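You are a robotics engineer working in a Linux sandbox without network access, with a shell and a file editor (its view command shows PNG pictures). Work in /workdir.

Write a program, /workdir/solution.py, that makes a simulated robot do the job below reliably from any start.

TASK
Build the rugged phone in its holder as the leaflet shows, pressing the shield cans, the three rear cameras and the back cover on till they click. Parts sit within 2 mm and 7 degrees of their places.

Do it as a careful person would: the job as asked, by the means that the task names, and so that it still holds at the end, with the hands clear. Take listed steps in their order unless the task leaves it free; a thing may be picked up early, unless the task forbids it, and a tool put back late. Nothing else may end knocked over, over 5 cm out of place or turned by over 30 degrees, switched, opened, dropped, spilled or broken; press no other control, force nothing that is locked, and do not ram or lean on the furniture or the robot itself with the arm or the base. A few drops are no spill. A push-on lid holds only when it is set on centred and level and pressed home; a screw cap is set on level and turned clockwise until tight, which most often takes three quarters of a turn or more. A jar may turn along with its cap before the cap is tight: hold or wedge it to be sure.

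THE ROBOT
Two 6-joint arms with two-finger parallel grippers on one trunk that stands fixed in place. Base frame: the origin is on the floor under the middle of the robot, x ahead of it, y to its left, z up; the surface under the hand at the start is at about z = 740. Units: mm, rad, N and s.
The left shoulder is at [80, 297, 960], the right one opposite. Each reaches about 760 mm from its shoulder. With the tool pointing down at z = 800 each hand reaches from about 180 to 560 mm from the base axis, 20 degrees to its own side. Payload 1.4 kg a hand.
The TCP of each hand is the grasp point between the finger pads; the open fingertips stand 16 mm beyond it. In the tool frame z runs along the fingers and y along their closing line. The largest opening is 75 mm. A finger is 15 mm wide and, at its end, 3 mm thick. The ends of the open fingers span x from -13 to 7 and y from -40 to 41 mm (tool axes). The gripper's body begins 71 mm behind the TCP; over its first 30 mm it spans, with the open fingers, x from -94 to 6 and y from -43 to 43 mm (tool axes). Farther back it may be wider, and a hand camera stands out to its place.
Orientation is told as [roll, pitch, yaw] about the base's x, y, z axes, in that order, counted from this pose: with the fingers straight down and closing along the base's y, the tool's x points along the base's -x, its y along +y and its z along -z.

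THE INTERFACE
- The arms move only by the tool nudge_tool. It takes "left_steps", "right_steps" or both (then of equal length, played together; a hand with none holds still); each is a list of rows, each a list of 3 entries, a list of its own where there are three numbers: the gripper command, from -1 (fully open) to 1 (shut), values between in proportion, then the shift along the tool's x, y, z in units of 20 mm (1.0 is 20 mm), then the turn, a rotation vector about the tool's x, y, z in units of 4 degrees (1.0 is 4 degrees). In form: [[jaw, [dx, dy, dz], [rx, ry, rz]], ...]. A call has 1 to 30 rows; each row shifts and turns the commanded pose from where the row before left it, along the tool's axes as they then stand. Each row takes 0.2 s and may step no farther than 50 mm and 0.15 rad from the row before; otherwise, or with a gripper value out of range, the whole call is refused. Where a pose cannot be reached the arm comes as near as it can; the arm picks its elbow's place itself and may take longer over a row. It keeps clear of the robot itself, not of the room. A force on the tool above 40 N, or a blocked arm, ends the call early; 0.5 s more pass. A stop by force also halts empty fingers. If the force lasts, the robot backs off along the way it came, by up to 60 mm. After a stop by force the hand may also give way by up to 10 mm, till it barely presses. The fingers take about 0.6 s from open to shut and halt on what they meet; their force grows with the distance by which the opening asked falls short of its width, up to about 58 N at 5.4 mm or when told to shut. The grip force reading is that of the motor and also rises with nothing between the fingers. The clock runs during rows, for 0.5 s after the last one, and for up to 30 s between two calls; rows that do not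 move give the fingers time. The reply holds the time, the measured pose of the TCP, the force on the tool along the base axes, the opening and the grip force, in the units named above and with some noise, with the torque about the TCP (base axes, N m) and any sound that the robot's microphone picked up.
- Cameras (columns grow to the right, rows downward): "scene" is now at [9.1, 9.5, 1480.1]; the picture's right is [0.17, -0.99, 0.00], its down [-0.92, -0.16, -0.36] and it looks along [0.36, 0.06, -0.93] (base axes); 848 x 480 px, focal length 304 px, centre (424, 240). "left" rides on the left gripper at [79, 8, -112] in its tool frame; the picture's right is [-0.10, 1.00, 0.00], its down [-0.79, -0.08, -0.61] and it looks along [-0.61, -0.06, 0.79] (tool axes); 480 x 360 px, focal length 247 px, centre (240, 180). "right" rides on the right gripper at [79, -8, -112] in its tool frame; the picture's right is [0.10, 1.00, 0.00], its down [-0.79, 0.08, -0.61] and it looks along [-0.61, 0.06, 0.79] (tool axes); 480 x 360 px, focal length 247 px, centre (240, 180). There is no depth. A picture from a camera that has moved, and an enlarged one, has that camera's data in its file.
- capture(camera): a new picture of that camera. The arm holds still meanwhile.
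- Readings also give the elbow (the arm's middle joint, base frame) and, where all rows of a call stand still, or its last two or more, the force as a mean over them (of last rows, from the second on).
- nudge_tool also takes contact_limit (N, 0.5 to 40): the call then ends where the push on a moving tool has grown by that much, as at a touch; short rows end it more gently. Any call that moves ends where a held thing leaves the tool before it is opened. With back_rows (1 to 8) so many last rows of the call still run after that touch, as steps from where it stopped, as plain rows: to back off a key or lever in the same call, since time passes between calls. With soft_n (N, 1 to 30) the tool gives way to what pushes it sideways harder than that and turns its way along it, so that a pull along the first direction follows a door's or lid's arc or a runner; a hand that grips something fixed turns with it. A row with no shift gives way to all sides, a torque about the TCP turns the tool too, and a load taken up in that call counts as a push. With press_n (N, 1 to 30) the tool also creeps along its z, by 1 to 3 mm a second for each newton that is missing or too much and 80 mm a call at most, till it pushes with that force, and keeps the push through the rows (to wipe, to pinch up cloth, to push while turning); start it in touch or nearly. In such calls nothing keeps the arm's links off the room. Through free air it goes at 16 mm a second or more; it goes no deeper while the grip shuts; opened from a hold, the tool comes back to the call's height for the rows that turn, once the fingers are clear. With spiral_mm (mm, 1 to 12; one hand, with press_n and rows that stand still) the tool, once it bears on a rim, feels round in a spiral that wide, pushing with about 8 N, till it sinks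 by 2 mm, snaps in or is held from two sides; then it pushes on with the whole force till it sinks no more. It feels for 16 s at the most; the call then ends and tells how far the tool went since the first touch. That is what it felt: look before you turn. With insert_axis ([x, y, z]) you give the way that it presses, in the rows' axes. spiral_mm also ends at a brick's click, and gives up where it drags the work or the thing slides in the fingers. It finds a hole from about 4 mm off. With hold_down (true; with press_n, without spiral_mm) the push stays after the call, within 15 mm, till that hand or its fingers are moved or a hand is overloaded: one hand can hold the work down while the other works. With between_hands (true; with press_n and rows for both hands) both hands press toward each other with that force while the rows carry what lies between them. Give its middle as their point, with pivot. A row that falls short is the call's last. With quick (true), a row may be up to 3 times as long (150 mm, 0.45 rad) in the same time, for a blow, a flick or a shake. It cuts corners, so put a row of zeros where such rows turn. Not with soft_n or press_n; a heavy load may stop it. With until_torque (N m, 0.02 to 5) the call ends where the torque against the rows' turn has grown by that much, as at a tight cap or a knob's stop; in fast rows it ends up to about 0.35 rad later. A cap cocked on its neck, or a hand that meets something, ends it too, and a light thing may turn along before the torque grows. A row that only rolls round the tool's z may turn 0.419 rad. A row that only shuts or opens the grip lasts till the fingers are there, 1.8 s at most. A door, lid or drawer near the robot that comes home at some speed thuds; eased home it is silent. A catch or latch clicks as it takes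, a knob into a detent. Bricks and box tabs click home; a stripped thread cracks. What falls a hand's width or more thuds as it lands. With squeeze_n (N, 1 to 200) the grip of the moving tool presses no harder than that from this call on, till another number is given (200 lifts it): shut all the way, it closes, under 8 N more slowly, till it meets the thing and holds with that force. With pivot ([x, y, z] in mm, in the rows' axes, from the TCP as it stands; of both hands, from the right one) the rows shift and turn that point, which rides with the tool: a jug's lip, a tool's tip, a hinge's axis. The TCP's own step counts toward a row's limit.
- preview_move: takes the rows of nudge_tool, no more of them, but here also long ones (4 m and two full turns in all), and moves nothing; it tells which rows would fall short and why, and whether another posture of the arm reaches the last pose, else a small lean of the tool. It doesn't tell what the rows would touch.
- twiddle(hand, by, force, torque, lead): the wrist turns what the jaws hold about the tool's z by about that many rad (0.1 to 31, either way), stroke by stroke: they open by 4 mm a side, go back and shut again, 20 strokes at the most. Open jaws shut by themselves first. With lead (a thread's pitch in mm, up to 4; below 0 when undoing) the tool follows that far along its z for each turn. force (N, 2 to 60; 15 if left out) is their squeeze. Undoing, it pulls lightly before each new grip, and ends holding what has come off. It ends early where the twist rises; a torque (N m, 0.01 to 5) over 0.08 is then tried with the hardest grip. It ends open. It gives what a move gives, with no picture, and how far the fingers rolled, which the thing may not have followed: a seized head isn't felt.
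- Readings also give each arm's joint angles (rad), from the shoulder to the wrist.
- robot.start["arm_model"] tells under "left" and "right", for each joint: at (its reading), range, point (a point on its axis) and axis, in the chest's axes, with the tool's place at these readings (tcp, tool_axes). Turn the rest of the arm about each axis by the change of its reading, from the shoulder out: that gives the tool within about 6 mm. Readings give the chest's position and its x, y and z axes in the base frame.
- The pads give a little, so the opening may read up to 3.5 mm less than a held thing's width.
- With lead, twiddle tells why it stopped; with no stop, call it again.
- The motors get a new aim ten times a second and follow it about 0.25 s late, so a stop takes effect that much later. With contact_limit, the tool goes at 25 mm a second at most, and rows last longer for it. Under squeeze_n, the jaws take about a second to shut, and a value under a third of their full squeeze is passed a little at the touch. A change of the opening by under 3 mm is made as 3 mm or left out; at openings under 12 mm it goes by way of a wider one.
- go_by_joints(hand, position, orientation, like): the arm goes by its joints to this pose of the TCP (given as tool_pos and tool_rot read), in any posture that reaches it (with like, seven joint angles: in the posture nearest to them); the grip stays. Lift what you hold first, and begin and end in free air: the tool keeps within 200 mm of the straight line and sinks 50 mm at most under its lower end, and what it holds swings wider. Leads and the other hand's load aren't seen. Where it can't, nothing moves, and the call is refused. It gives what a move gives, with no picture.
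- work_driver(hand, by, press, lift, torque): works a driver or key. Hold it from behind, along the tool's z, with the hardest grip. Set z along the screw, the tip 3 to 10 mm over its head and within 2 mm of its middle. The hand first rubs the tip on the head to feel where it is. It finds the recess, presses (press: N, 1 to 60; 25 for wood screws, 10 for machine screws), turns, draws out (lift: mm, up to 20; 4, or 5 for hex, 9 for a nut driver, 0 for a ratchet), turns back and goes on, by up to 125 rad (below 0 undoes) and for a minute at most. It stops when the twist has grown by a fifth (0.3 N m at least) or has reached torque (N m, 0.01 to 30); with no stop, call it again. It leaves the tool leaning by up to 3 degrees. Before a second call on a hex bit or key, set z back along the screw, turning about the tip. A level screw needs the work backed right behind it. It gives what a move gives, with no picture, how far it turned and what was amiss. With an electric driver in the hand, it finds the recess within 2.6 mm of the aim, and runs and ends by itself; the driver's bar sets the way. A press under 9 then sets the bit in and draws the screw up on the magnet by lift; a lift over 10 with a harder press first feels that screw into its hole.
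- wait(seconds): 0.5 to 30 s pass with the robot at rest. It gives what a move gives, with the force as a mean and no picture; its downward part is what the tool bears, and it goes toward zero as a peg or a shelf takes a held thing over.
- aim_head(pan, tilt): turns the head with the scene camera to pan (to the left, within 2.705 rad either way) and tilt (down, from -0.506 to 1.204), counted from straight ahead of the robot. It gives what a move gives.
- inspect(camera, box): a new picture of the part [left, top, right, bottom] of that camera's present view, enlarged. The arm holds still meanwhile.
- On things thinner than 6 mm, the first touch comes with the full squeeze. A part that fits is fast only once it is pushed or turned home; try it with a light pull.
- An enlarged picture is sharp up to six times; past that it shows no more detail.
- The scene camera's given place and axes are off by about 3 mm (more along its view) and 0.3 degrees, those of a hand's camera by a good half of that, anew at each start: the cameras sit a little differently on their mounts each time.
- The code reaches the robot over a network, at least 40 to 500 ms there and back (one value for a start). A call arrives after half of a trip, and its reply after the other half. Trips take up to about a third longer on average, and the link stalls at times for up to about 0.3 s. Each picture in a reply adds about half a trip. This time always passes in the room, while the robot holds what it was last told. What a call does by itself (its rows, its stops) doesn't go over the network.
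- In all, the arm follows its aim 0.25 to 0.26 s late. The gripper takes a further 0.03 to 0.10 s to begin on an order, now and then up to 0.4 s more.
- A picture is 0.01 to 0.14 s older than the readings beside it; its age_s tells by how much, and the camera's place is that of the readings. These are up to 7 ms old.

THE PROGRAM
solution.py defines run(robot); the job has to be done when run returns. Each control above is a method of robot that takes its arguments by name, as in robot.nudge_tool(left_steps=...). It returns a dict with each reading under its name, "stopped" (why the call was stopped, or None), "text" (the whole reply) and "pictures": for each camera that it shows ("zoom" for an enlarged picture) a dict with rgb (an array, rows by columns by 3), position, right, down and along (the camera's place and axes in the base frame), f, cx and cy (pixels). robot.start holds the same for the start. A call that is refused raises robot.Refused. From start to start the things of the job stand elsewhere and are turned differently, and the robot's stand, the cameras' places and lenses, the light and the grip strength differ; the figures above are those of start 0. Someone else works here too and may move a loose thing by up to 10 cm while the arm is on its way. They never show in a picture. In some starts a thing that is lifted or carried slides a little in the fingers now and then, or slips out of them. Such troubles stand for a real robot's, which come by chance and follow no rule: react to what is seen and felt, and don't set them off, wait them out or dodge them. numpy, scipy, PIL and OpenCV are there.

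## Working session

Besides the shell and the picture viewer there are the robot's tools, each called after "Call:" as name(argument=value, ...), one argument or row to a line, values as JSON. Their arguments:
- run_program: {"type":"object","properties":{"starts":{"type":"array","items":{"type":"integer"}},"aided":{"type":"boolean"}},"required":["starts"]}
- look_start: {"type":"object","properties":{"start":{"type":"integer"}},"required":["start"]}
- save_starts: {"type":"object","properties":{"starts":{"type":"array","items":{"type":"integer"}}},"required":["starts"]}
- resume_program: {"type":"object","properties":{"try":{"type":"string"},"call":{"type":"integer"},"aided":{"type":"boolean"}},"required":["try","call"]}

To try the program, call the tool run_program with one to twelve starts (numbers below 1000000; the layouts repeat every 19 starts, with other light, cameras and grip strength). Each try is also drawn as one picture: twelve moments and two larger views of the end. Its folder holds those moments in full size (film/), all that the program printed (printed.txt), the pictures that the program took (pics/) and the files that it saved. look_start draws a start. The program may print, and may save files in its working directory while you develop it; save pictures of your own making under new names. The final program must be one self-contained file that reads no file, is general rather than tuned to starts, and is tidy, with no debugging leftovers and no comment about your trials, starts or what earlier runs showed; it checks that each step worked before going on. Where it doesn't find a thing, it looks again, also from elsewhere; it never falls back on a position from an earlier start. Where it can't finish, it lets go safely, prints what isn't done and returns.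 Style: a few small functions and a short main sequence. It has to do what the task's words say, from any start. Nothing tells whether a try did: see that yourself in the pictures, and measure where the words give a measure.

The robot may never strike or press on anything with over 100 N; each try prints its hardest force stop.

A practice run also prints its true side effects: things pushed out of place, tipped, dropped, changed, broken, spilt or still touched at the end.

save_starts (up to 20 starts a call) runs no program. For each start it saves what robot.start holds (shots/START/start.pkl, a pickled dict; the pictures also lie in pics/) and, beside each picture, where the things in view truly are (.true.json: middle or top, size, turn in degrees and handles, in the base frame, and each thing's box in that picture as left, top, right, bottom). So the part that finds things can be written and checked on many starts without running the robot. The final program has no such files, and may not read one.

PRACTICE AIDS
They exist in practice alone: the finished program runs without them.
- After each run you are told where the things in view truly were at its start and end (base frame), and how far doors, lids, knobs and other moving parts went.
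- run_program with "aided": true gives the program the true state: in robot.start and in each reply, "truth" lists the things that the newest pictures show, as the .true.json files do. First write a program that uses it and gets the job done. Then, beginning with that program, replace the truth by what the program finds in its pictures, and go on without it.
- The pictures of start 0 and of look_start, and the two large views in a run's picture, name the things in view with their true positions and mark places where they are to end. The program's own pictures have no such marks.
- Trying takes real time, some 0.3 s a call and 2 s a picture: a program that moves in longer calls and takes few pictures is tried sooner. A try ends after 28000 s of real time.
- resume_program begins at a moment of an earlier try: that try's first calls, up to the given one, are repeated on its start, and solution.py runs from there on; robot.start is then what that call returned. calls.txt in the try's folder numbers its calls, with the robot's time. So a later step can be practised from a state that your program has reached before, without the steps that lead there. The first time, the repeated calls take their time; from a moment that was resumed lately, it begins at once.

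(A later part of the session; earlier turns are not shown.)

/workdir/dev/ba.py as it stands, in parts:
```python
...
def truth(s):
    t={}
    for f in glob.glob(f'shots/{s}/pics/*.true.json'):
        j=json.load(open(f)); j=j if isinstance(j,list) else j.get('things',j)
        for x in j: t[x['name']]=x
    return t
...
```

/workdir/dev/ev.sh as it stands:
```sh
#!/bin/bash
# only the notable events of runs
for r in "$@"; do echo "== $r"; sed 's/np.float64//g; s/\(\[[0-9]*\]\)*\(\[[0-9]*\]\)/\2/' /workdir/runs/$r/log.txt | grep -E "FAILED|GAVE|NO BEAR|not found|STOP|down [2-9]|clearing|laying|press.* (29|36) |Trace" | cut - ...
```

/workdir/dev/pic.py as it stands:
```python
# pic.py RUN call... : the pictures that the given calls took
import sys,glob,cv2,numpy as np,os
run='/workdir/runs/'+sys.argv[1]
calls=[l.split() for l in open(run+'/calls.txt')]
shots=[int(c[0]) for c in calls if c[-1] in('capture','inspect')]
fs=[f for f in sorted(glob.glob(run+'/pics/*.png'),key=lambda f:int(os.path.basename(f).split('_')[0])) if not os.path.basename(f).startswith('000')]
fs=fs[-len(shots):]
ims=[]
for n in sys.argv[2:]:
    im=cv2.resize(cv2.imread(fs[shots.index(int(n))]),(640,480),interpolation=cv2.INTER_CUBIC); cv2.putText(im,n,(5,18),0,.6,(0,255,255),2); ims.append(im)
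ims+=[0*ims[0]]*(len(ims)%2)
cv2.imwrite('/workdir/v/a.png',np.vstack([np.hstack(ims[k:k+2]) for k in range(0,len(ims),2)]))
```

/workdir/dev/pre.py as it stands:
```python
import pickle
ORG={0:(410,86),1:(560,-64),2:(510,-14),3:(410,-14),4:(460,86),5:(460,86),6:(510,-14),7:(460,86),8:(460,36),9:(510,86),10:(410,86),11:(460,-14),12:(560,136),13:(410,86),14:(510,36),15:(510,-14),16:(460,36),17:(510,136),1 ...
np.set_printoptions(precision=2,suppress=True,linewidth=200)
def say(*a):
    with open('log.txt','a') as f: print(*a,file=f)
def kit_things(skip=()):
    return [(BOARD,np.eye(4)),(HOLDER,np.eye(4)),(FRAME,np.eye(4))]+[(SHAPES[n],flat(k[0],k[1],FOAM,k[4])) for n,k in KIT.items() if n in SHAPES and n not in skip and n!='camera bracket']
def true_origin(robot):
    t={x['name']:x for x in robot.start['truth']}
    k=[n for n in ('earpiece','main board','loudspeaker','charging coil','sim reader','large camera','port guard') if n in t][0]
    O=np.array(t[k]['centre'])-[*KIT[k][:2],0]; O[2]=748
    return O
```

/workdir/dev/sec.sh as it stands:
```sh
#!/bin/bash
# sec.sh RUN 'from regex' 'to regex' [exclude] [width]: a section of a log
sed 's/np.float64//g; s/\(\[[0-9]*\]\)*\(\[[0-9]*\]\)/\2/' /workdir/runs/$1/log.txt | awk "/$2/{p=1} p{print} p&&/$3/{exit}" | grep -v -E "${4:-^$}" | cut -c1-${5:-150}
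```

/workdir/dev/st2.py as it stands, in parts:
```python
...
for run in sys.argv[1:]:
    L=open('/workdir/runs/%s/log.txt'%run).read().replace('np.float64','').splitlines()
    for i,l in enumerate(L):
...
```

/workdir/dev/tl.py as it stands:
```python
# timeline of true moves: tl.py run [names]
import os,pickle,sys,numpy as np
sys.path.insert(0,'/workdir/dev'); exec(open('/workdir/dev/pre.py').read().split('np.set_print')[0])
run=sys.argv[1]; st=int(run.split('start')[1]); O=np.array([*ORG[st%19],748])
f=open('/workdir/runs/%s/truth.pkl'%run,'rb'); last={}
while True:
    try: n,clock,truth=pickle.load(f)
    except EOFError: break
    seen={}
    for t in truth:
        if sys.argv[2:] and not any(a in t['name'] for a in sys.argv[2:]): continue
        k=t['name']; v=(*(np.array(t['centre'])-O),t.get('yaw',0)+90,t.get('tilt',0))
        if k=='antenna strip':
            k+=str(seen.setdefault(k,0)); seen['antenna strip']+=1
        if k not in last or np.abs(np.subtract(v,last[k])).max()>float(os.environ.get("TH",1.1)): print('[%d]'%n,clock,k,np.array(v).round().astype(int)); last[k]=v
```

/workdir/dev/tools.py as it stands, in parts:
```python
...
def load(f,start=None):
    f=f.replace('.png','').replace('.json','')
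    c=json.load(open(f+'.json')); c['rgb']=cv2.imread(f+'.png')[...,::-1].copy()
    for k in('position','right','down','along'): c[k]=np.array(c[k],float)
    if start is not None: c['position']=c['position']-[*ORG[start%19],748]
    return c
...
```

Call:
run_program(
  starts=[21,41,25,26,27,30,34,37],
  aided=true,
)

```text
start 21: the program ran to its end; ended at 1639 s after 837 calls; force stops 0; side effects: none; picture: runs/054_start21/film.png
truly, at the start (base frame, mm): earpiece middle [553.0, 211.0, 759.0], turned 0.0 degrees; selfie camera middle [553.0, 261.0, 759.0], turned -90.0 degrees; headphone socket middle [553.0, 308.0, 759.0], turned -90.0 degrees; loudspeaker middle [553.0, -269.0, 759.0], turned -90.0 degrees; vibration motor middle [553.0, -329.0, 759.0], turned -90.0 degrees; sim reader middle [488.0, -269.0, 759.0], turned 0.0 degrees; antenna strip middle [498.0, -329.0, 759.0], turned -90.0 degrees; antenna strip middle [453.0, -329.0, 759.0], turned -90.0 degrees; main board middle [513.0, 146.0, 758.0], turned -90.0 degrees; camera bracket middle [354.0, 327.0, 751.0], turned 157.0 degrees; charge port board middle [383.0, -269.0, 758.0], turned -90.0 degrees; port guard middle [383.0, -329.0, 759.0], turned -90.0 degrees; flat battery middle [523.0, -182.0, 760.0], turned -90.0 degrees; charging coil middle [388.0, -184.0, 758.0], turned -90.0 degrees; long shield can middle [483.0, 211.0, 758.0], turned -90.0 degrees; short shield can middle [483.0, 261.0, 758.0], turned 0.0 degrees
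truly, at the end (base frame, mm): earpiece middle [510.0, 60.0, 767.0], turned -90.0 degrees; selfie camera middle [536.0, 60.0, 767.0], turned -90.0 degrees; headphone socket middle [484.0, 60.0, 767.0], turned -90.0 degrees; main board middle [510.0, 34.0, 768.0], turned -90.0 degrees; camera bracket middle [510.0, 33.0, 771.0], turned -89.0 degrees; flat battery middle [510.0, -22.0, 767.0], turned -90.0 degrees; large camera middle [487.0, 40.0, 772.0], turned -90.0 degrees; medium camera middle [511.0, 40.0, 772.0], turned -90.0 degrees; small camera middle [532.0, 40.0, 772.0], turned -90.0 degrees; rugged back cover middle [510.0, -14.0, 775.0], turned -90.0 degrees

start 41: the program ran to its end; ended at 2203 s after 1086 calls; force stops 0; side effects: none; picture: runs/054_start41/film.png
truly, at the start (base frame, mm): earpiece middle [453.0, 211.0, 759.0], turned 0.0 degrees; selfie camera middle [453.0, 261.0, 759.0], turned -90.0 degrees; headphone socket middle [453.0, 308.0, 759.0], turned -90.0 degrees; loudspeaker middle [453.0, -269.0, 759.0], turned -90.0 degrees; vibration motor middle [453.0, -329.0, 759.0], turned -90.0 degrees; sim reader middle [388.0, -269.0, 759.0], turned 0.0 degrees; antenna strip middle [398.0, -329.0, 759.0], turned -90.0 degrees; antenna strip middle [353.0, -329.0, 759.0], turned -90.0 degrees; main board middle [413.0, 146.0, 758.0], turned -90.0 degrees; camera bracket middle [239.0, 233.0, 751.0], turned 78.0 degrees; charge port board middle [283.0, -269.0, 758.0], turned -90.0 degrees; port guard middle [283.0, -329.0, 759.0], turned -90.0 degrees; flat battery middle [423.0, -182.0, 760.0], turned -90.0 degrees; charging coil middle [288.0, -184.0, 758.0], turned -90.0 degrees; long shield can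 middle [383.0, 211.0, 758.0], turned -90.0 degrees; short shield can middle [383.0, 261.0, 758.0], turned 0.0 degrees
truly, at the end (base frame, mm): port guard middle [409.0, -107.0, 766.0], turned 91.0 degrees; rugged back cover middle [410.0, -13.0, 775.0], turned -90.0 degrees

start 25: the program ran to its end; ended at 1328 s after 771 calls; force stops 0; side effects: none; picture: runs/054_start25/film.png
truly, at the start (base frame, mm): earpiece middle [553.0, 211.0, 759.0], turned 0.0 degrees; selfie camera middle [553.0, 261.0, 759.0], turned -90.0 degrees; headphone socket middle [553.0, 308.0, 759.0], turned -90.0 degrees; loudspeaker middle [553.0, -269.0, 759.0], turned -90.0 degrees; vibration motor middle [553.0, -329.0, 759.0], turned -90.0 degrees; sim reader middle [488.0, -269.0, 759.0], turned 0.0 degrees; antenna strip middle [498.0, -329.0, 759.0], turned -90.0 degrees; antenna strip middle [453.0, -329.0, 759.0], turned -90.0 degrees; main board middle [513.0, 146.0, 758.0], turned -90.0 degrees; camera bracket middle [295.0, 186.0, 751.0], turned -35.0 degrees; charge port board middle [383.0, -269.0, 758.0], turned -90.0 degrees; port guard middle [383.0, -329.0, 759.0], turned -90.0 degrees; flat battery middle [523.0, -182.0, 760.0], turned -90.0 degrees; charging coil middle [388.0, -184.0, 758.0], turned -90.0 degrees; long shield can middle [483.0, 211.0, 758.0], turned -90.0 degrees; short shield can middle [483.0, 261.0, 758.0], turned 0.0 degrees
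truly, at the end (base frame, mm): earpiece middle [510.0, 60.0, 767.0], turned -91.0 degrees; selfie camera middle [537.0, 60.0, 767.0], turned -90.0 degrees; headphone socket middle [485.0, 60.0, 767.0], turned -90.0 degrees; loudspeaker middle [489.0, -71.0, 767.0], turned -90.0 degrees; vibration motor middle [515.0, -71.0, 767.0], turned -87.0 degrees; sim reader middle [537.0, -71.0, 766.0], turned -90.0 degrees; antenna strip middle [543.0, 0.0, 767.0], turned -90.0 degrees; main board middle [510.0, 33.0, 768.0], turned -90.0 degrees; camera bracket middle [510.0, 33.0, 771.0], turned -90.0 degrees; charge port board middle [511.0, -89.0, 768.0], turned -90.0 degrees; port guard middle [511.0, -89.0, 770.0], turned -90.0 degrees; flat battery middle [511.0, -22.0, 767.0], turned -90.0 degrees; large camera middle [487.0, 39.0, 772.0], turned -89.0 degrees; medium camera middle [511.0, 40.0, 772.0], turned -89.0 degrees; small camera middle [533.0, 40.0, 772.0], turned -93.0 degrees; rugged back cover middle [510.0, -15.0, 775.0], turned -90.0 degrees

start 26: the program ran to its end; ended at 1523 s after 863 calls; force stops 0; side effects: none; picture: runs/054_start26/film.png
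truly, at the start (base frame, mm): earpiece middle [503.0, 311.0, 759.0], turned 0.0 degrees; selfie camera middle [503.0, 361.0, 759.0], turned -90.0 degrees; headphone socket middle [503.0, 408.0, 759.0], turned -90.0 degrees; loudspeaker middle [503.0, -169.0, 759.0], turned -90.0 degrees; vibration motor middle [503.0, -229.0, 759.0], turned -90.0 degrees; sim reader middle [438.0, -169.0, 759.0], turned 0.0 degrees; antenna strip middle [448.0, -229.0, 759.0], turned -90.0 degrees; antenna strip middle [403.0, -229.0, 759.0], turned -90.0 degrees; main board middle [463.0, 246.0, 758.0], turned -90.0 degrees; camera bracket middle [282.0, 428.0, 751.0], turned 118.0 degrees; charge port board middle [333.0, -169.0, 758.0], turned -90.0 degrees; port guard middle [333.0, -229.0, 759.0], turned -90.0 degrees; flat battery middle [473.0, -82.0, 760.0], turned -90.0 degrees; charging coil middle [338.0, -84.0, 758.0], turned -90.0 degrees; long shield can middle [433.0, 311.0, 758.0], turned -90.0 degrees; short shield can middle [433.0, 361.0, 758.0], turned 0.0 degrees
truly, at the end (base frame, mm): rugged back cover middle [460.0, 86.0, 775.0], turned -90.0 degrees; phone job board middle [398.0, 86.0, 752.0], turned -90.0 degrees; rugged phone frame middle [460.0, 86.0, 767.0], turned -90.0 degrees

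start 27: the program ran to its end; ended at 1592 s after 813 calls; force stops 0; side effects: none; picture: runs/054_start27/film.png
truly, at the start (base frame, mm): earpiece middle [503.0, 261.0, 759.0], turned 0.0 degrees; selfie camera middle [503.0, 311.0, 759.0], turned -90.0 degrees; headphone socket middle [503.0, 358.0, 759.0], turned -90.0 degrees; loudspeaker middle [503.0, -219.0, 759.0], turned -90.0 degrees; vibration motor middle [503.0, -279.0, 759.0], turned -90.0 degrees; sim reader middle [438.0, -219.0, 759.0], turned 0.0 degrees; antenna strip middle [448.0, -279.0, 759.0], turned -90.0 degrees; antenna strip middle [403.0, -279.0, 759.0], turned -90.0 degrees; main board middle [463.0, 196.0, 758.0], turned -90.0 degrees; camera bracket middle [299.0, 296.0, 751.0], turned -106.0 degrees; charge port board middle [333.0, -219.0, 758.0], turned -90.0 degrees; port guard middle [333.0, -279.0, 759.0], turned -90.0 degrees; flat battery middle [473.0, -132.0, 760.0], turned -90.0 degrees; charging coil middle [338.0, -134.0, 758.0], turned -90.0 degrees; long shield can middle [433.0, 261.0, 758.0], turned -90.0 degrees; short shield can middle [433.0, 311.0, 758.0], turned 0.0 degrees
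truly, at the end (base frame, mm): rugged back cover middle [460.0, 36.0, 775.0], turned -90.0 degrees; phone job board middle [398.0, 36.0, 752.0], turned -90.0 degrees

start 30: the program ran to its end; ended at 1415 s after 870 calls; force stops 0; side effects: none; picture: runs/054_start30/film.png
truly, at the start (base frame, mm): earpiece middle [503.0, 211.0, 759.0], turned 0.0 degrees; selfie camera middle [503.0, 261.0, 759.0], turned -90.0 degrees; headphone socket middle [503.0, 308.0, 759.0], turned -90.0 degrees; loudspeaker middle [503.0, -269.0, 759.0], turned -90.0 degrees; vibration motor middle [503.0, -329.0, 759.0], turned -90.0 degrees; sim reader middle [438.0, -269.0, 759.0], turned 0.0 degrees; antenna strip middle [448.0, -329.0, 759.0], turned -90.0 degrees; antenna strip middle [403.0, -329.0, 759.0], turned -90.0 degrees; main board middle [463.0, 146.0, 758.0], turned -90.0 degrees; camera bracket middle [290.0, 271.0, 751.0], turned -139.0 degrees; charge port board middle [333.0, -269.0, 758.0], turned -90.0 degrees; port guard middle [333.0, -329.0, 759.0], turned -90.0 degrees; flat battery middle [473.0, -182.0, 760.0], turned -90.0 degrees; charging coil middle [338.0, -184.0, 758.0], turned -90.0 degrees; long shield can middle [433.0, 211.0, 758.0], turned -90.0 degrees; short shield can middle [433.0, 261.0, 758.0], turned 0.0 degrees
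truly, at the end (base frame, mm): rugged back cover middle [460.0, -15.0, 775.0], turned -90.0 degrees

start 34: the program ran to its end; ended at 1535 s after 774 calls; force stops 0; side effects: none; picture: runs/054_start34/film.png
truly, at the start (base frame, mm): earpiece middle [553.0, 211.0, 759.0], turned 0.0 degrees; selfie camera middle [553.0, 261.0, 759.0], turned -90.0 degrees; headphone socket middle [553.0, 308.0, 759.0], turned -90.0 degrees; loudspeaker middle [553.0, -269.0, 759.0], turned -90.0 degrees; vibration motor middle [553.0, -329.0, 759.0], turned -90.0 degrees; sim reader middle [488.0, -269.0, 759.0], turned 0.0 degrees; antenna strip middle [498.0, -329.0, 759.0], turned -90.0 degrees; antenna strip middle [453.0, -329.0, 759.0], turned -90.0 degrees; main board middle [513.0, 146.0, 758.0], turned -90.0 degrees; camera bracket middle [349.0, 281.0, 751.0], turned 136.0 degrees; charge port board middle [383.0, -269.0, 758.0], turned -90.0 degrees; port guard middle [383.0, -329.0, 759.0], turned -90.0 degrees; flat battery middle [523.0, -182.0, 760.0], turned -90.0 degrees; charging coil middle [388.0, -184.0, 758.0], turned -90.0 degrees; long shield can middle [483.0, 211.0, 758.0], turned -90.0 degrees; short shield can middle [483.0, 261.0, 758.0], turned 0.0 degrees
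truly, at the end (base frame, mm): earpiece middle [510.0, 60.0, 767.0], turned -90.0 degrees; selfie camera middle [536.0, 60.0, 767.0], turned -91.0 degrees; headphone socket middle [484.0, 60.0, 767.0], turned -91.0 degrees; main board middle [510.0, 33.0, 768.0], turned -90.0 degrees; camera bracket middle [510.0, 34.0, 771.0], turned -90.0 degrees; flat battery middle [510.0, -23.0, 767.0], turned -90.0 degrees; large camera middle [488.0, 40.0, 772.0], turned -90.0 degrees; medium camera middle [512.0, 40.0, 772.0], turned -90.0 degrees; small camera middle [533.0, 40.0, 772.0], turned -90.0 degrees; rugged back cover middle [510.0, -14.0, 775.0], turned -90.0 degrees

start 37: the program ran to its end; ended at 1573 s after 772 calls; force stops 0; side effects: none; picture: runs/054_start37/film.png
truly, at the start (base frame, mm): earpiece middle [553.0, 311.0, 759.0], turned 0.0 degrees; selfie camera middle [553.0, 361.0, 759.0], turned -90.0 degrees; headphone socket middle [553.0, 408.0, 759.0], turned -90.0 degrees; loudspeaker middle [553.0, -169.0, 759.0], turned -90.0 degrees; vibration motor middle [553.0, -229.0, 759.0], turned -90.0 degrees; sim reader middle [488.0, -169.0, 759.0], turned 0.0 degrees; antenna strip middle [498.0, -229.0, 759.0], turned -90.0 degrees; antenna strip middle [453.0, -229.0, 759.0], turned -90.0 degrees; main board middle [513.0, 246.0, 758.0], turned -90.0 degrees; camera bracket middle [328.0, 305.0, 751.0], turned -129.0 degrees; charge port board middle [383.0, -169.0, 758.0], turned -90.0 degrees; port guard middle [383.0, -229.0, 759.0], turned -90.0 degrees; flat battery middle [523.0, -82.0, 760.0], turned -90.0 degrees; charging coil middle [388.0, -84.0, 758.0], turned -90.0 degrees; long shield can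 middle [483.0, 311.0, 758.0], turned -90.0 degrees; short shield can middle [483.0, 361.0, 758.0], turned 0.0 degrees
truly, at the end (base frame, mm): rugged back cover middle [510.0, 86.0, 775.0], turned -90.0 degrees; phone job board middle [448.0, 86.0, 752.0], turned -90.0 degrees
```

```bash
cd /workdir; N=14 dev/ev.sh $(cd runs; ls -d 054*); python3 dev/tl.py 054_start41 guard 'port board'
```

```text
== 054_start21
      2   not found: this is not the camera bracket
FAILED long shield can the long shield can lies amiss [('left', 21.8), ('right', 74.9)] False
  down 2 rim 1.5 1.7 [0.83 0.78] [ 0.12 -0.07  0.27] [ 0.2 -0.1  0. ] F [-3.8 -1.3  0.3]  width 13.8
== 054_start25
FAILED far antenna strip the far antenna strip lies amiss [('left', 47.2), ('right', 23.1)] False
== 054_start26
  not found: this is not the camera bracket
  not found: nothing here looks like the camera bracket
== 054_start27
      2   not found: this is not the camera bracket
  down 2 rim 1.5 1.7 [0.84 0.78] [ 1.9  -1.17  2.85] [-0.3 -0.4 -0.1] F [-1.   0.5  2.7]  width 14.0
  down 3 rim 1.5 1.7 [0.84 0.81] [0.28 0.32 0.37] [-0.  -0.1  0.1] F [-0.2  1.4  1.8]  width 14.0
== 054_start30
  not found: this is not the camera bracket
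  not found: nothing here looks like the camera bracket
FAILED small camera the small camera lies amiss [('left', 19.9), ('right', 75.0)] False
FAILED camera bracket the camera bracket is not where it was [('left', 56.9), ('right', 75.0)] False
  not found: this is not the camera bracket
== 054_start34
FAILED battery the battery lies amiss [('left', 46.9), ('right', 66.1)] False
== 054_start37
  down 2 rim 6.6 1.7 [0.8  0.72] [ 0.46  0.11 -0.62] [ 0.2 -0.2 -0.1] F [-1.3 -0.7  0.7]  width 12.9
== 054_start41
  down 2 rim 7.9 2.1 [0.88 0.78] [-0.58  0.14  1.19] [-0.1  0.   0. ] F [ 0.7 -1.2  1.6]  width 34.0
  down 2 rim 12.2 2.3 [0.98 0.96] [ 0.64 -0.88  3.93] [-0.1 -0.4  0. ] F [-1.   0.7  1.7]  width 25.0
  down 3 rim 12.2 2.3 [1.   0.97] [ 0.83 -0.84  3.9 ] [-0.1 -0.4  0.1] F [-1.  -0.7  1.5]  width 25.0
FAILED back cover the back cover does not seat [('left', 25.0), ('right', 49.6)] True
  laying aside back cover 1.1474101450418603 [-120.    0.    0.]
  down 2 rim 12.2 2.3 [0.95 0.96] [ 0.08 -2.66  1.46] [-0.4 -0.  -0.2] F [0.  1.3 2.2]  width 25.1
  down 3 rim 12.2 2.3 [1. 1.] [ 0.34 -4.56  1.93] [-0.5  0.2 -0.2] F [-0.8 -0.8  3.2]  width 25.1
  down 4 rim 12.2 2.3 [0.98 0.97] [-0.32  0.33  2.96] [-0.1 -0.3 -0.1] F [-1.9  0.   1.6]  width 25.1
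  down 5 rim 12.2 2.3 [0.97 0.95] [ 0.1  -0.42  2.94] [-0.  -0.2 -0. ] F [1.  2.  2.2]  width 25.1
  down 6 rim 12.2 2.3 [0.98 0.96] [0.17 0.16 2.99] [-0.  -0.2  0.1] F [-1.9 -1.5  1.2]  width 25.1
FAILED back cover the back cover does not seat [('left', 38.0), ('right', 25.1)] True
  laying aside back cover 2.284031857870675 [-120.    0.    0.]
  down 2 rim 12.2 2.3 [1. 1.] [ 0.32 -1.47  0.96] [-0.5  0.1  0. ] F [-1.4  1.4  0. ]  width 25.1
  down 3 rim 12.2 2.3 [1. 1.] [ 0.98 -0.25  1.11] [-0.5  0.2  0. ] F [ 1.5 -2.8  2.5]  width 25.1
[0] None charge port board [-127 -255   10    0    0]
[0] None port guard [-127 -315   11    0    0]
[61] None charge port board [ -1 -74  37   0   1]
[61] None charge port board [  2 -72  29   0   1]
[61] None charge port board [  0 -74  20   0   1]
[64] None port guard [ -2 -75  38  -1   1]
[64] None port guard [  0 -74  22   0   0]
[87] None port guard [  0 -80  25 169  91]
[87] None port guard [  0 -92  18 180 176]
[95] None port guard [  0 -93  18 182 177]
[101] None port guard [ -1 -93  18 181 180]
```

```bash
cd /workdir; dev/sec.sh 054_start41 'DONE charging' 'FAILED' 'xxx' 170 | head -40; python3 dev/tl.py 054_start41 | tail -32; dev/sec.sh 054_start41 '^port guard' 'DONE' 'settle' 170
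```

```text
DONE charging coil 1201
back cover left 270 0 cost 1.13 [(22.0), (12.0)]  clock 831.8
[78]    see [0.74 0.69] 0.86 [ 0.53  0.12 -0.01] [-0.1  0.   0.6]
    settle 0 [ 2.38  0.21 13.19]
    settle 1 [-0.19 -1.14  0.32]
[79]    see [0.73 0.71] 0.8 [ 0.13 -0.11 -0.01] [-0.1 -0.1 -0.6]
    settle 0 [-0.31 -0.77  0.08]
  gripped 24.2 of 25.5 in hand [ 0.59  1.14 -0.15] [ 0.14 -0.14 -0.7 ]
    settle 0 [-0.71 -1.06  3.12]
    settle 1 [1.   1.52 0.77]
    settle 2 [-0.56 -0.63 -0.49]
  down 0 rim 12.2 2.3 [1.   0.97] [ 0.24 -0.71  4.04] [ 0.  -0.3 -0.2] F [-1.1  1.5  1.5]  width 25.0
    settle 0 [  0.72   0.16 -11.63]
    settle 1 [-0.76 -0.3   0.9 ]
  down 1 rim 12.2 2.3 [1.   0.97] [ 0.46 -1.15  3.96] [ 0.  -0.3 -0.3] F [ 1.  -1.9  2.9]  width 25.0
    settle 0 [  1.15   0.38 -11.7 ]
    settle 1 [ 0.28  0.23 -1.88]
    settle 2 [-0.76 -0.82 -2.61]
    settle 3 [ 0.26 -1.37 -0.2 ]
  down 2 rim 12.2 2.3 [0.98 0.96] [ 0.64 -0.88  3.93] [-0.1 -0.4  0. ] F [-1.   0.7  1.7]  width 25.0
    settle 0 [  0.85   0.54 -11.73]
    settle 1 [ 0.64 -0.77  0.22]
  down 3 rim 12.2 2.3 [1.   0.97] [ 0.83 -0.84  3.9 ] [-0.1 -0.4  0.1] F [-1.  -0.7  1.5]  width 25.0
FAILED back cover the back cover does not seat [('left', 25.0), ('right', 49.6)] True
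[61] None charge port board [  2 -72  29   0   1]
[61] None charge port board [  0 -74  20   0   1]
[64] None port guard [ -2 -75  38  -1   1]
[64] None port guard [  0 -74  22   0   0]
[67] None antenna strip0 [34 10 29  0  2]
[67] None antenna strip0 [33 13 19  0  0]
[70] None antenna strip1 [-32 -37  28   0   2]
[70] None antenna strip1 [-32 -35  20   0   1]
[73] None flat battery [ -1 -11  33   0   1]
[73] None flat battery [ 0 -9 19  0  0]
[76] None charging coil [  2 -10  38   0   1]
[76] None charging coil [  0 -11  25   0   0]
[79] None headphone socket [-26  74  19   0   0]
[79] None vibration motor [  5 -57  19  -5   0]
[79] None main board [ 1 48 20  0  0]
[79] None charging coil [ 1 -9 25  0  0]
[79] None long shield can [-15  37  22   0   0]
[79] None short shield can [15 37 22  0  0]
[87] None vibration motor [  4 -56  19  -8   0]
[87] None selfie camera [26 74 19 -3  0]
[87] None selfie camera [25 75 19  0  0]
[87] None vibration motor [  5 -56  19  -6   0]
[87] None port guard [  0 -80  25 169  91]
[87] None port guard [  0 -92  18 180 176]
[95] None selfie camera [27 75 19  0  0]
[95] None port guard [  0 -93  18 182 177]
[98] None charging coil [  1 -11  25   0   0]
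[101] None vibration motor [  5 -56  19  -1   0]
[101] None antenna strip0 [33 15 19  0  0]
[101] None antenna strip1 [-33 -33  19   0   0]
[101] None port guard [ -1 -93  18 181 180]
[101] None charging coil [ 0 -9 25  0  0]
port guard right 90 5 cost 0.2 [(22.0), (12.0)]  clock 1075.3
[63]    see [0.84 0.69] 0.91 [-0.25 -0.48 -0.1 ] [-0.2  0.   0.4]
[64]    see [0.84 0.67] 0.82 [ 0.25  0.25 -0.64] [ 0.  -0.  -0.1]
  gripped 49.4 of 50 in hand [ 0.3  -0.31  0.23] [ 0.25  0.39 -0.06]
  down 0 rim 6.6 1.7 [0.73 0.65] [-0.09  0.01  0.12] [-0.  0. -0.] F [-1.1  0.5  0.8]  width 49.4
  released [-0.   -0.02  0.2 ] [1.11 0.87 0.93] 0.4
[65]    see [0.74 0.66] 0.76 [-0.04  0.26  0.16] [1.  1.3 0.5]
  left [-0.13  0.27  0.16] [1.  1.3 0.4]
DONE port guard 1004
```

```bash
cd /workdir; for r in runs/054* runs/048*; do echo $(basename $r) $(awk '/^back cover/{p=1} p' $r/log.txt | sed 's/np.float64//g; s/\[[0-9]*\]//g' | grep -E "^back|gripped|down [01]" | head -4 | sed 's/rim 12.2 2.3//; s/F \[[^]]*\]//; s/clock.*//; s/in hand//' | tr -s ' ' | tr '\n' '|'); done | cut -c1-330; grep -n -B3 -A3 "^83[0-9]" /dev/null; awk '$4=="inspect" && $2>1500 && $2<1720 {print $1,$2}' runs/054_start41/calls.txt | tr '\n' ';'; grep "^charging coil" runs/054_start41/log.txt
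```

```text
054_start21 back cover right 90 15 cost 0.51 [(22.0), (12.0)] | gripped 24.2 of 25.5 [0.32 0.29 0.09] [-0.09 -0.07 -0.53]| down 0 rim 12.3 2.3 [0.99 1. ] [-0.02 -0.97 1.57] [ 0.4 0.2 -0.2] width 25.2|
054_start25 back cover right 90 15 cost 0.58 [(22.0), (12.0)] | gripped 24.1 of 25.5 [1.88 0.42 0.55] [-0.08 0.15 0.13]| down 0 rim 12.4 2.3 [0.99 0.99] [0.5 0.6 2.16] [ 0.2 -0.1 -0.2] width 25.1|
054_start26 back cover left 90 -10 cost 2.82 [(22.0), (12.0)] | gripped 24.2 of 25.5 [-0.5 0.2 0.16] [-0.08 -0.33 0.15]| down 0 [0.99 0.99] [0.78 0.24 0.19] [-0.2 0. -0.2] width 25.1|
054_start27 back cover left 90 5 cost 0.2 [(22.0), 12] ('via', array([-160., 280., 0.]), (0.0)) | gripped 24.2 of 25.5 [-0.5 -0.43 -0.49] [ 0.02 -0.39 0.16]| down 0 rim 0.0 2.3 [0.97 0.97] [0.47 0.35 0.49] [ 0. -0.2 -0.1] width 24.2|back cover left 270 5 cost 0.2 [(22.0), (12.0)] |
054_start30 back cover left 90 5 cost 0.2 [(22.0), 12] ('via', array([-160., 280., 0.]), (0.0)) | gripped 24.1 of 25.5 [-0.46 0.75 -0.5 ] [ 0.04 0.03 -0.09]| down 0 rim 0.0 2.3 [1. 0.99] [ 0.68 -0.85 0.31] [-0.4 -0.4 -0.3] width 24.1|back cover left 270 10 cost 0.23 [(22.0), (12.0)] |
054_start34 back cover right 90 15 cost 0.51 [(22.0), (12.0)] | gripped 24.1 of 25.5 [ 0.2 0.02 -0.32] [-0.12 -0.01 -0.12]| down 0 [0.96 0.96] [0.16 0.23 1.45] [ 0.2 0. -0.1] width 25.0|
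054_start37 back cover left 270 10 cost 0.23 [(22.0), (12.0)] | gripped 24.1 of 25.5 [1.24 1.34 0.73] [ 0.28 -0.34 0.07]| down 0 [0.94 0.95] [-0.18 -0.97 0.93] [-0.7 0.2 0.2] width 25.2|
054_start41 back cover left 270 0 cost 1.13 [(22.0), (12.0)] | gripped 24.2 of 25.5 [ 0.59 1.14 -0.15] [ 0.14 -0.14 -0.7 ]| down 0 [1. 0.97] [ 0.24 -0.71 4.04] [ 0. -0.3 -0.2] width 25.0| down 1 [1. 0.97] [ 0.46 -1.15 3.96] [ 0. -0.3 -0.3] width 25.0|
048_start19
048_start24 back cover left 270 5 cost 0.2 [(22.0), (12.0)] | gripped 24.1 of 25.5 [ 1.07 0.14 -0.34] [ 0.07 -0.11 0.36]| down 0 rim 12.3 2.3 [0.87 0.93] [-0.24 -0.06 1.43] [-0.4 0.1 0.2] width 25.2|
048_start29 back cover left 270 5 cost 0.2 [(22.0), (12.0)] | gripped 24.1 of 25.5 [-0.61 -0.08 0.16] [ 0.06 -0.33 0.19]| down 0 [1. 1.] [ 0.07 -0.23 1.1 ] [-0.4 0.2 -0. ] width 25.2|
048_start35 back cover left 270 5 cost 0.2 [(22.0), (12.0)] | gripped 24.1 of 25.5 [-0.66 0.12 0.28] [ 0.14 -0.04 0.22]| down 0 [0.99 0.98] [-0.57 0.07 0.98] [-0.3 0.4 -0.2] width 25.2|
048_start36
048_start39 back cover right 270 -15 cost 4.67 [(22.0), (12.0)] | gripped 24.1 of 25.5 [-0.73 -0.42 -0.26] [-0. -0.21 0.26]| down 0 rim 12.3 2.3 [1. 1.] [-0.23 0.26 1.78] [ 0.5 0.1 -0.2] width 25.1|
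048_start47 back cover left 270 5 cost 0.2 [(22.0), (12.0)] | gripped 24.2 of 25.5 [0.63 0.87 0.62] [ 0.17 -0.05 -0.21]| down 0 rim 12.3 2.3 [0.97 0.97] [-0.45 0.26 1.24] [-0.2 0.1 0. ] width 25.1|
048_start52
782 1505.9;788 1515.0;797 1527.7;801 1536.3;808 1547.7;812 1554.1;817 1567.1;823 1583.5;827 1593.2;831 1602.8;836 1615.8;843 1635.6;850 1655.2;856 1666.6;862 1675.3;868 1691.9;880 1716.2;charging coil right 30 0 cost 1.88 [np.float64(8.0), np.float64(8.0)]  clock 1272.6
```

```bash
cd /workdir; awk '$4=="inspect" && $2>1290 && $2<1510 {print $1,$2}' runs/054_start41/calls.txt | tr '\n' ';'; dev/sec.sh 054_start41 '^far antenna' 'DONE charging' 'settle' 150
```

```text
685 1302.8;688 1307.6;695 1320.3;700 1333.3;705 1340.1;717 1363.7;720 1368.6;728 1386.1;732 1392.5;737 1405.6;741 1415.2;748 1435.0;752 1444.8;758 1456.5;764 1465.2;768 1474.8;782 1505.9;far antenna strip right 90 5 cost 0.2 [(22.0), (12.0)]  clock 1121.7
[66]    see [0.96 0.94] 0.82 [-0.19  0.66 -0.  ] [-0.   0.  -0.1]
[67]    see [0.93 0.88] 0.74 [ 0.11  0.16 -0.  ] [-0.   0.  -0.2]
  gripped 4.2 of 5 in hand [-0.98 -0.79  0.2 ] [-0.01  0.12 -0.14]
  down 0 rim 1.5 1.7 [0.72 0.61] [ 0.18  0.37 -0.37] [ 0.2 -0.1  0.1] F [-3.6 -2.   0.1]  width 4.0
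  released [0.37 0.38 0.36] [ 0.02 -0.33  0.32] 0.1
[68]    see [0.71 0.57] 0.53 [-0.22 -0.66 -0.01] [ 0.   0.2 -0.2]
  left [-0.03 -0.29 -0.01] [ 0.   0.2 -0. ]
DONE far antenna strip 1054
near antenna strip right 90 5 cost 0.2 [(22.0), (12.0)]  clock 1183.7
[69]    see [0.97 0.95] 0.8 [-0.2   0.74 -0.  ] [-0.  -0.  -0.1]
[70]    see [0.96 0.91] 0.72 [ 0.07  0.24 -0.  ] [-0.   0.  -0.3]
  gripped 4.0 of 5 in hand [ 0.31 -1.13  0.14] [-0.35  0.01 -0.22]
  down 0 rim 1.5 1.7 [0.8  0.74] [0.31 0.7  0.14] [ 0.2 -0.   0. ] F [-1.  -0.5  1.2]  width 3.9
  released [0.09 0.03 0.08] [0.2  0.1  0.29] 0.1
[71]    see [0.82 0.72] 0.66 [-0.19 -0.61 -0.01] [ 0.1  0.  -0.2]
  left [ 0.12  0.1  -0.01] [ 0.1  0.  -0.1]
DONE near antenna strip 1096
battery right 90 5 cost 0.23 [(21.0), (12.0)]  clock 1228.9
[72]    see [0.76 0.72] 0.81 [-0.01  0.86  0.28] [ 0.  -0.   0.2]
[73]    see [0.74 0.68] 0.73 [-0.22 -0.37  0.26] [ 0.1  0.  -0.1]
  gripped 53.1 of 54 in hand [0.62 0.13 0.2 ] [-0.17 -0.01 -0.13]
  down 0 rim 9.0 1.7 [0.67 0.65] [-0.14 -0.23  0.5 ] [ 0.2  0.1 -0. ] F [1.  1.9 1.3]  width 53.1
  released [-0.  -0.1  0.1] [ 0.29  0.27 -0.13] 0.1
[74]    see [0.7  0.67] 0.81 [ 0.01 -0.18  0.33] [ 0.1  0.3 -0.1]
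  left [-0.13 -0.41  0.33] [ 0.1  0.3 -0.1]
DONE battery 1138
    body right 90 [-122.49 -172.02    6.34] 150 5
    body right 90 [-121.72 -172.47    7.13] 150 10
    body right 90 [-121.01 -172.88    7.91] 150 15
    body right 90 [-120.34 -173.27    8.46] 150 20
    body right 90 [-120.33 -173.28    9.14] 150 25
    body right 90 [-120.61 -173.11    9.8 ] 150 30
charging coil right 30 0 cost 1.88 [(8.0), (8.0)]  clock 1272.6
[75]    see [0.8  0.79] 0.75 [-0.27  0.24  0.31] [ 0.1 -0.2 -0.1]
[76]    see [0.8 0.8] 0.75 [ 0.23  0.07 -0.22] [ 0.2 -0.1 -0.1]
  gripped 40.6 of 41.6 in hand [ 0.28  0.41 -0.48] [ 0.12 -0.37 -0.12]
  down 0 rim 3.0 1.7 [0.73 0.62] [ 0.05 -0.58  0.28] [ 0.2  0.3 -0.2] F [-2.7 -1.6  0.8]  width 40.6
  released [0.41 0.21 0.18] [-0.29  0.58  1.96] 0.0
[77]    see [0.74 0.63] 0.62 [0.17 0.08 0.07] [0.6 0.  0.1]
  left [ 0.22 -0.5   0.07] [ 0.6  0.  -0. ]
DONE charging coil 1201
```

```bash
cd /workdir; python3 dev/pic.py 054_start41 705 727 731 736 737 747
```

```text
(no output)
```

View /workdir/v/a.png

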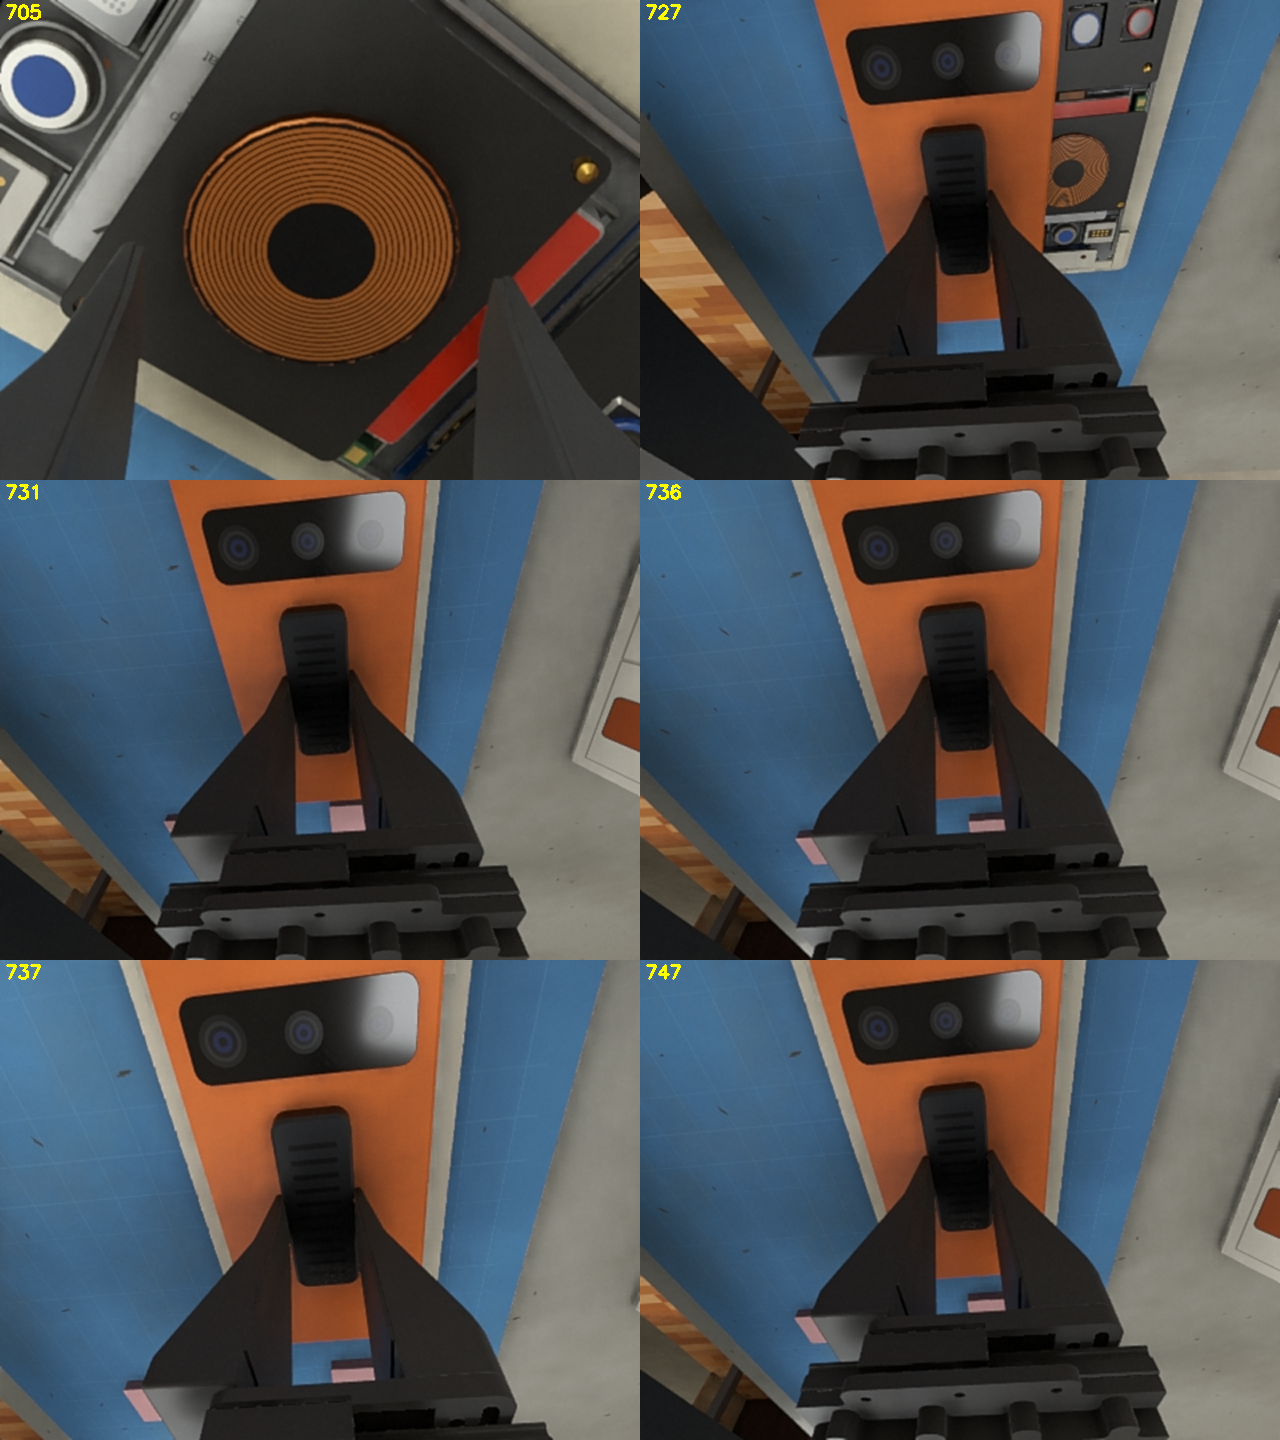

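```bash
cd /workdir; python3 - <<'E'
import pickle
f=open('runs/054_start41/truth.pkl','rb')
while True:
    try: c,clk,t=pickle.load(f)
    except EOFError: break
    if 78<=c<=95: print(c,len(t),[(x['name'][-11:],x['centre'],x.get('yaw'),x.get('tilt')) for x in t if any(k in x['name'] for k in('cover','frame','guard'))])
E
dev/sec.sh 054_start41 'FAILED back' 'DONE' 'settle' 150 | head -50
```

```text
78 16 [('port guard', [410.0, -88.0, 770.0], -90.0, 0)]
79 16 [('port guard', [410.0, -88.0, 770.0], -90.0, 0)]
79 16 [('port guard', [410.0, -88.0, 770.0], -90.0, 0)]
79 16 [('port guard', [410.0, -88.0, 770.0], -90.0, 0)]
79 16 [('port guard', [410.0, -88.0, 770.0], -90.0, 0)]
79 16 [('port guard', [411.0, -87.0, 770.0], -90.0, 0)]
79 16 [('port guard', [411.0, -88.0, 770.0], -89.0, 0)]
79 16 [('port guard', [411.0, -87.0, 770.0], -90.0, 0)]
79 16 [('port guard', [411.0, -87.0, 770.0], -90.0, 0)]
79 16 [('port guard', [411.0, -87.0, 770.0], -90.0, 0)]
79 16 [('port guard', [411.0, -87.0, 770.0], -90.0, 0)]
79 16 [('port guard', [411.0, -87.0, 770.0], -90.0, 0)]
85 16 [('port guard', [411.0, -87.0, 770.0], -90.0, 0)]
86 16 [('port guard', [411.0, -87.0, 770.0], -90.0, 0)]
87 16 [('port guard', [411.0, -87.0, 770.0], -90.0, 0)]
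87 16 [('port guard', [411.0, -87.0, 770.0], -90.0, 0)]
87 16 [('port guard', [410.0, -87.0, 770.0], -90.0, 0)]
87 16 [('port guard', [410.0, -87.0, 770.0], -90.0, 0)]
87 16 [('port guard', [410.0, -87.0, 770.0], -90.0, 0)]
87 16 [('port guard', [410.0, -94.0, 773.0], 79.0, 91)]
87 16 [('port guard', [410.0, -106.0, 766.0], 90.0, 176)]
87 16 [('port guard', [410.0, -106.0, 766.0], 90.0, 176)]
87 16 [('port guard', [410.0, -106.0, 766.0], 90.0, 176)]
87 16 [('port guard', [410.0, -106.0, 766.0], 90.0, 176)]
87 16 [('port guard', [410.0, -106.0, 766.0], 90.0, 176)]
87 16 [('port guard', [410.0, -106.0, 766.0], 90.0, 176)]
87 16 [('port guard', [410.0, -106.0, 766.0], 90.0, 176)]
87 16 [('port guard', [410.0, -106.0, 766.0], 90.0, 176)]
93 16 [('port guard', [410.0, -106.0, 766.0], 90.0, 176)]
94 16 [('port guard', [410.0, -106.0, 766.0], 90.0, 176)]
95 16 [('port guard', [410.0, -106.0, 766.0], 90.0, 176)]
95 16 [('port guard', [410.0, -106.0, 766.0], 90.0, 176)]
95 16 [('port guard', [410.0, -107.0, 766.0], 92.0, 177)]
95 16 [('port guard', [410.0, -107.0, 766.0], 92.0, 176)]
95 16 [('port guard', [409.0, -107.0, 766.0], 92.0, 176)]
95 16 [('port guard', [409.0, -107.0, 766.0], 92.0, 176)]
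95 16 [('port guard', [409.0, -107.0, 766.0], 92.0, 176)]
FAILED back cover the back cover does not seat [('left', 25.0), ('right', 49.6)] True
  laying aside back cover 1.1474101450418603 [-120.    0.    0.]
  down 0 rim 0.0 2.3 [0.63 0.66] [ 1.14 -0.85  2.26] [-0.1 -0.1 -0. ] F [ 0.3 -2.   3.3]  width 25.0
  released [0.29 0.09 0.49] [ 0.91 -0.8   1.  ] 0.5
[84]   examined back cover [0.94 0.11 0.65 0.24] [-119.     -0.27   -0.77] 0.2 lean 0.5 evidence 0.77 ground [0. 0.]
[85]   level 0.93 [-119.18   -0.26   -0.04] 0.2
AGAIN back cover [-119.18    2.74  -15.44] [-0.2  0.5  0.2]
back cover right 90 5 cost 0.2 [(22.0), (12.0)]  clock 1513.8
[86]    see [0.63 0.64] 0.84 [-0.02 -0.54 -0.01] [ 0.1 -0.1  0.5]
[87]    see [0.64 0.64] 0.7 [ 0.42  0.04 -0.  ] [ 0.  -0.   0.3]
  gripped 24.2 of 25.5 in hand [ 0.   -0.27 -0.03] [ 0.06  0.07 -0.02]
  down 0 rim 12.2 2.3 [0.96 0.96] [ 0.06 -1.76  1.16] [-0.2  0.  -0.2] F [-1.6 -0.6  1.4]  width 25.1
  down 1 rim 12.2 2.3 [0.97 0.99] [-0.09 -2.44  1.03] [-0.2  0.2 -0.2] F [2.2 2.5 1.7]  width 25.1
  down 2 rim 12.2 2.3 [0.95 0.96] [ 0.08 -2.66  1.46] [-0.4 -0.  -0.2] F [0.  1.3 2.2]  width 25.1
  down 3 rim 12.2 2.3 [1. 1.] [ 0.34 -4.56  1.93] [-0.5  0.2 -0.2] F [-0.8 -0.8  3.2]  width 25.1
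  down 4 rim 12.2 2.3 [0.98 0.97] [-0.32  0.33  2.96] [-0.1 -0.3 -0.1] F [-1.9  0.   1.6]  width 25.1
  down 5 rim 12.2 2.3 [0.97 0.95] [ 0.1  -0.42  2.94] [-0.  -0.2 -0. ] F [1.  2.  2.2]  width 25.1
  down 6 rim 12.2 2.3 [0.98 0.96] [0.17 0.16 2.99] [-0.  -0.2  0.1] F [-1.9 -1.5  1.2]  width 25.1
FAILED back cover the back cover does not seat [('left', 38.0), ('right', 25.1)] True
  laying aside back cover 2.284031857870675 [-120.    0.    0.]
  down 0 rim 0.0 2.3 [0.66 0.68] [-0.51 -1.05  0.12] [ 0.   0.3 -0.1] F [-1.  -0.5  2.2]  width 25.1
  released [-0.  -0.1  0.1] [0.09 0.42 0.27] -0.4
[92]   examined back cover [0.94 0.08 0.65 0.33] [-120.56   -0.59   -0.8 ] -0.4 lean 0.5 evidence 0.77 ground [0. 0.]
[93]   level 0.92 [-120.71   -0.64   -0.03] -0.4
AGAIN back cover [-120.71    2.36  -15.43] [-0.3  0.5 -0.4]
back cover left 270 5 cost 2.7 [(22.0), (12.0)]  clock 1496.2
[94]    see [0.6  0.62] 0.89 [ 0.1  -0.46 -0.01] [-0.3 -0.1 -0.1]
[95]    see [0.61 0.64] 0.84 [-0.18  0.08 -0.01] [-0.2 -0.1  0.1]
  gripped 24.2 of 25.5 in hand [ 0.27 -1.12 -0.32] [ 0.11 -0.14 -0.05]
  down 0 rim 12.2 2.3 [1. 1.] [ 0.06 -1.63  0.82] [-0.7  0.3  0.1] F [-1.2  1.7 -0.1]  width 25.1
  down 1 rim 12.2 2.3 [1. 1.] [ 0.17 -1.52  0.87] [-0.5  0.2  0.1] F [-2.3  1.1 -0.2]  width 25.1
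  down 2 rim 12.2 2.3 [1. 1.] [ 0.32 -1.47  0.96] [-0.5  0.1  0. ] F [-1.4  1.4  0. ]  width 25.1
  down 3 rim 12.2 2.3 [1. 1.] [ 0.98 -0.25  1.11] [-0.5  0.2  0. ] F [ 1.5 -2.8  2.5]  width 25.1
  released [ 0.04  0.51 -0.06] [ 1.1  -1.17  2.55] -0.4
[96]    see [0.93 0.92] 0.94 [ 0.37  1.01 -0.26] [-0.5 -0.3  0.5]
  left [1.34 0.76 0.94] [-0.5 -0.3  0.5]
  on [ 0.36 -0.76  1.52] 
  press left 15 False [-2.   1.5  0.1]
  on [-1.09  0.54  1.45] 
  press left 22 False [ 2.7 -1.9 -0.4]
  on [0.13 1.07 1.03] 
  press left 29 False [ 3.9 -3.4 -0.4]
  on [-0.15  0.36  1.24] 
STOP stopped in row 11 (left hand): the arm was blocked (hand on something outside); the commanded pose is now the measured one [ 1.1 -0.4  8.1] 0.0 s
  press left 36 False [-0.3  0.6  1.7]
AGAIN back cover [1.34 0.76 0.94] [-0.5 -0.3  0.5]
back cover left 270 5 cost 2.7 [(22.0), (12.0)]  clock 1919.5
[97]    see [0.92 0.91] 0.9 [-0.41  1.73 -0.02] [-0.1  0.1 -0.1]
[98]    see [1. 1.] 0.89 [ 0.06  0.02 -0.02] [-0.   0.   0.2]
  gripped 25.1 of 25.5 in hand [ 1.13  0.35 -0.26] [-0.22  0.06  0.26]
```

```bash
cd /workdir; tail -22 runs/054_start41/log.txt | sed 's/np.float64//g; s/\[[0-9]*\]//g' | grep -v settle | cut -c1-150; for r in runs/054*; do echo $(basename $r) $(grep -E "^  on|press |snapped" $r/log.txt | sed -E 's/.*  on \[ *[^ ]+ +[^ ]+ +([^ ]+) *\]/\1/; s/  press [a-z]+ ([0-9]+) ([TF]).*/p\1\2/; s/.*down.*snapped.*/DOWNSNAP/' | tr '\n' ' '); done
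```

```text
  gripped 25.1 of 25.5 in hand [0.31 0.17 0.3 ] [ 0.13 -0.1  -0.1 ]
  down 0 rim 12.2 2.3 [1. 1.] [ 0.5  -0.8   0.45] [-0.3 -0.  -0.1] F [-1.2  1.3  0. ]  width 25.1
  released [ 0.25 -0.07  0.18] [ 0.17 -0.95  0.83] -0.4
    see [0.93 0.93] 0.86 [ 0.19  0.02 -0.1 ] [-1.2 -0.3  0.1]
  left [ 0.69 -0.78  1.1 ] [-1.2 -0.3  0. ]
  on [-1.26  1.06  1.55] 
  press left 15 False [-1.5  1.1  0. ]
  on [-1.13  0.2   0.65] 
  press left 22 False [-2.2  1.5  0.1]
  on [-1.08  1.01  0.45] 
  press left 29 True [-0.6  0.1  1. ]
DONE back cover 2176
054_start21 0.9 p15T 2.13 p15T 2.13 p15T 2.1 p15T DOWNSNAP 0.98 p15F 1.76 p22T
054_start25 0.84 p15T 1.25 p15T 1.63 p15T 1.3 p15T 1.22 p15T 1.11 p15F 1.32 p22T
054_start26 1.4 p15T 1.58 p15T 1.28 p15T 1.49 p15T 1.09 p15T 1.07 p15T
054_start27 1.18 p15T 0.9 p15T 2.4 p15T 1.99 p15T 1.3 p15T 1.12 p15F 0.44 p22T
054_start30 2. p15T 1.06 snapped DOWNSNAP 2.33 p15T 0.88 p15T 1.77 p15F 0.65 p22T
054_start34 1.91 p15T 1.8 p15T 1.77 p15T DOWNSNAP DOWNSNAP -0.49 1.74 p15T
054_start37 0.96 p15T 1.12 p15T 2.22 p15T 1.89 p15T DOWNSNAP -0.39 p15F 1.57 p22T
054_start41 1.22 p15T 1.33 p15T 1.43 p15T DOWNSNAP 1.58 p15T 1.52 p15F 1.45 p22F 1.03 p29F 1.24 p36F 1.32 p15F 1.45 p22F 1.39 p29F 1.15 p36F 1.55 p15F 0.65 p22F 0.45 p29T
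```

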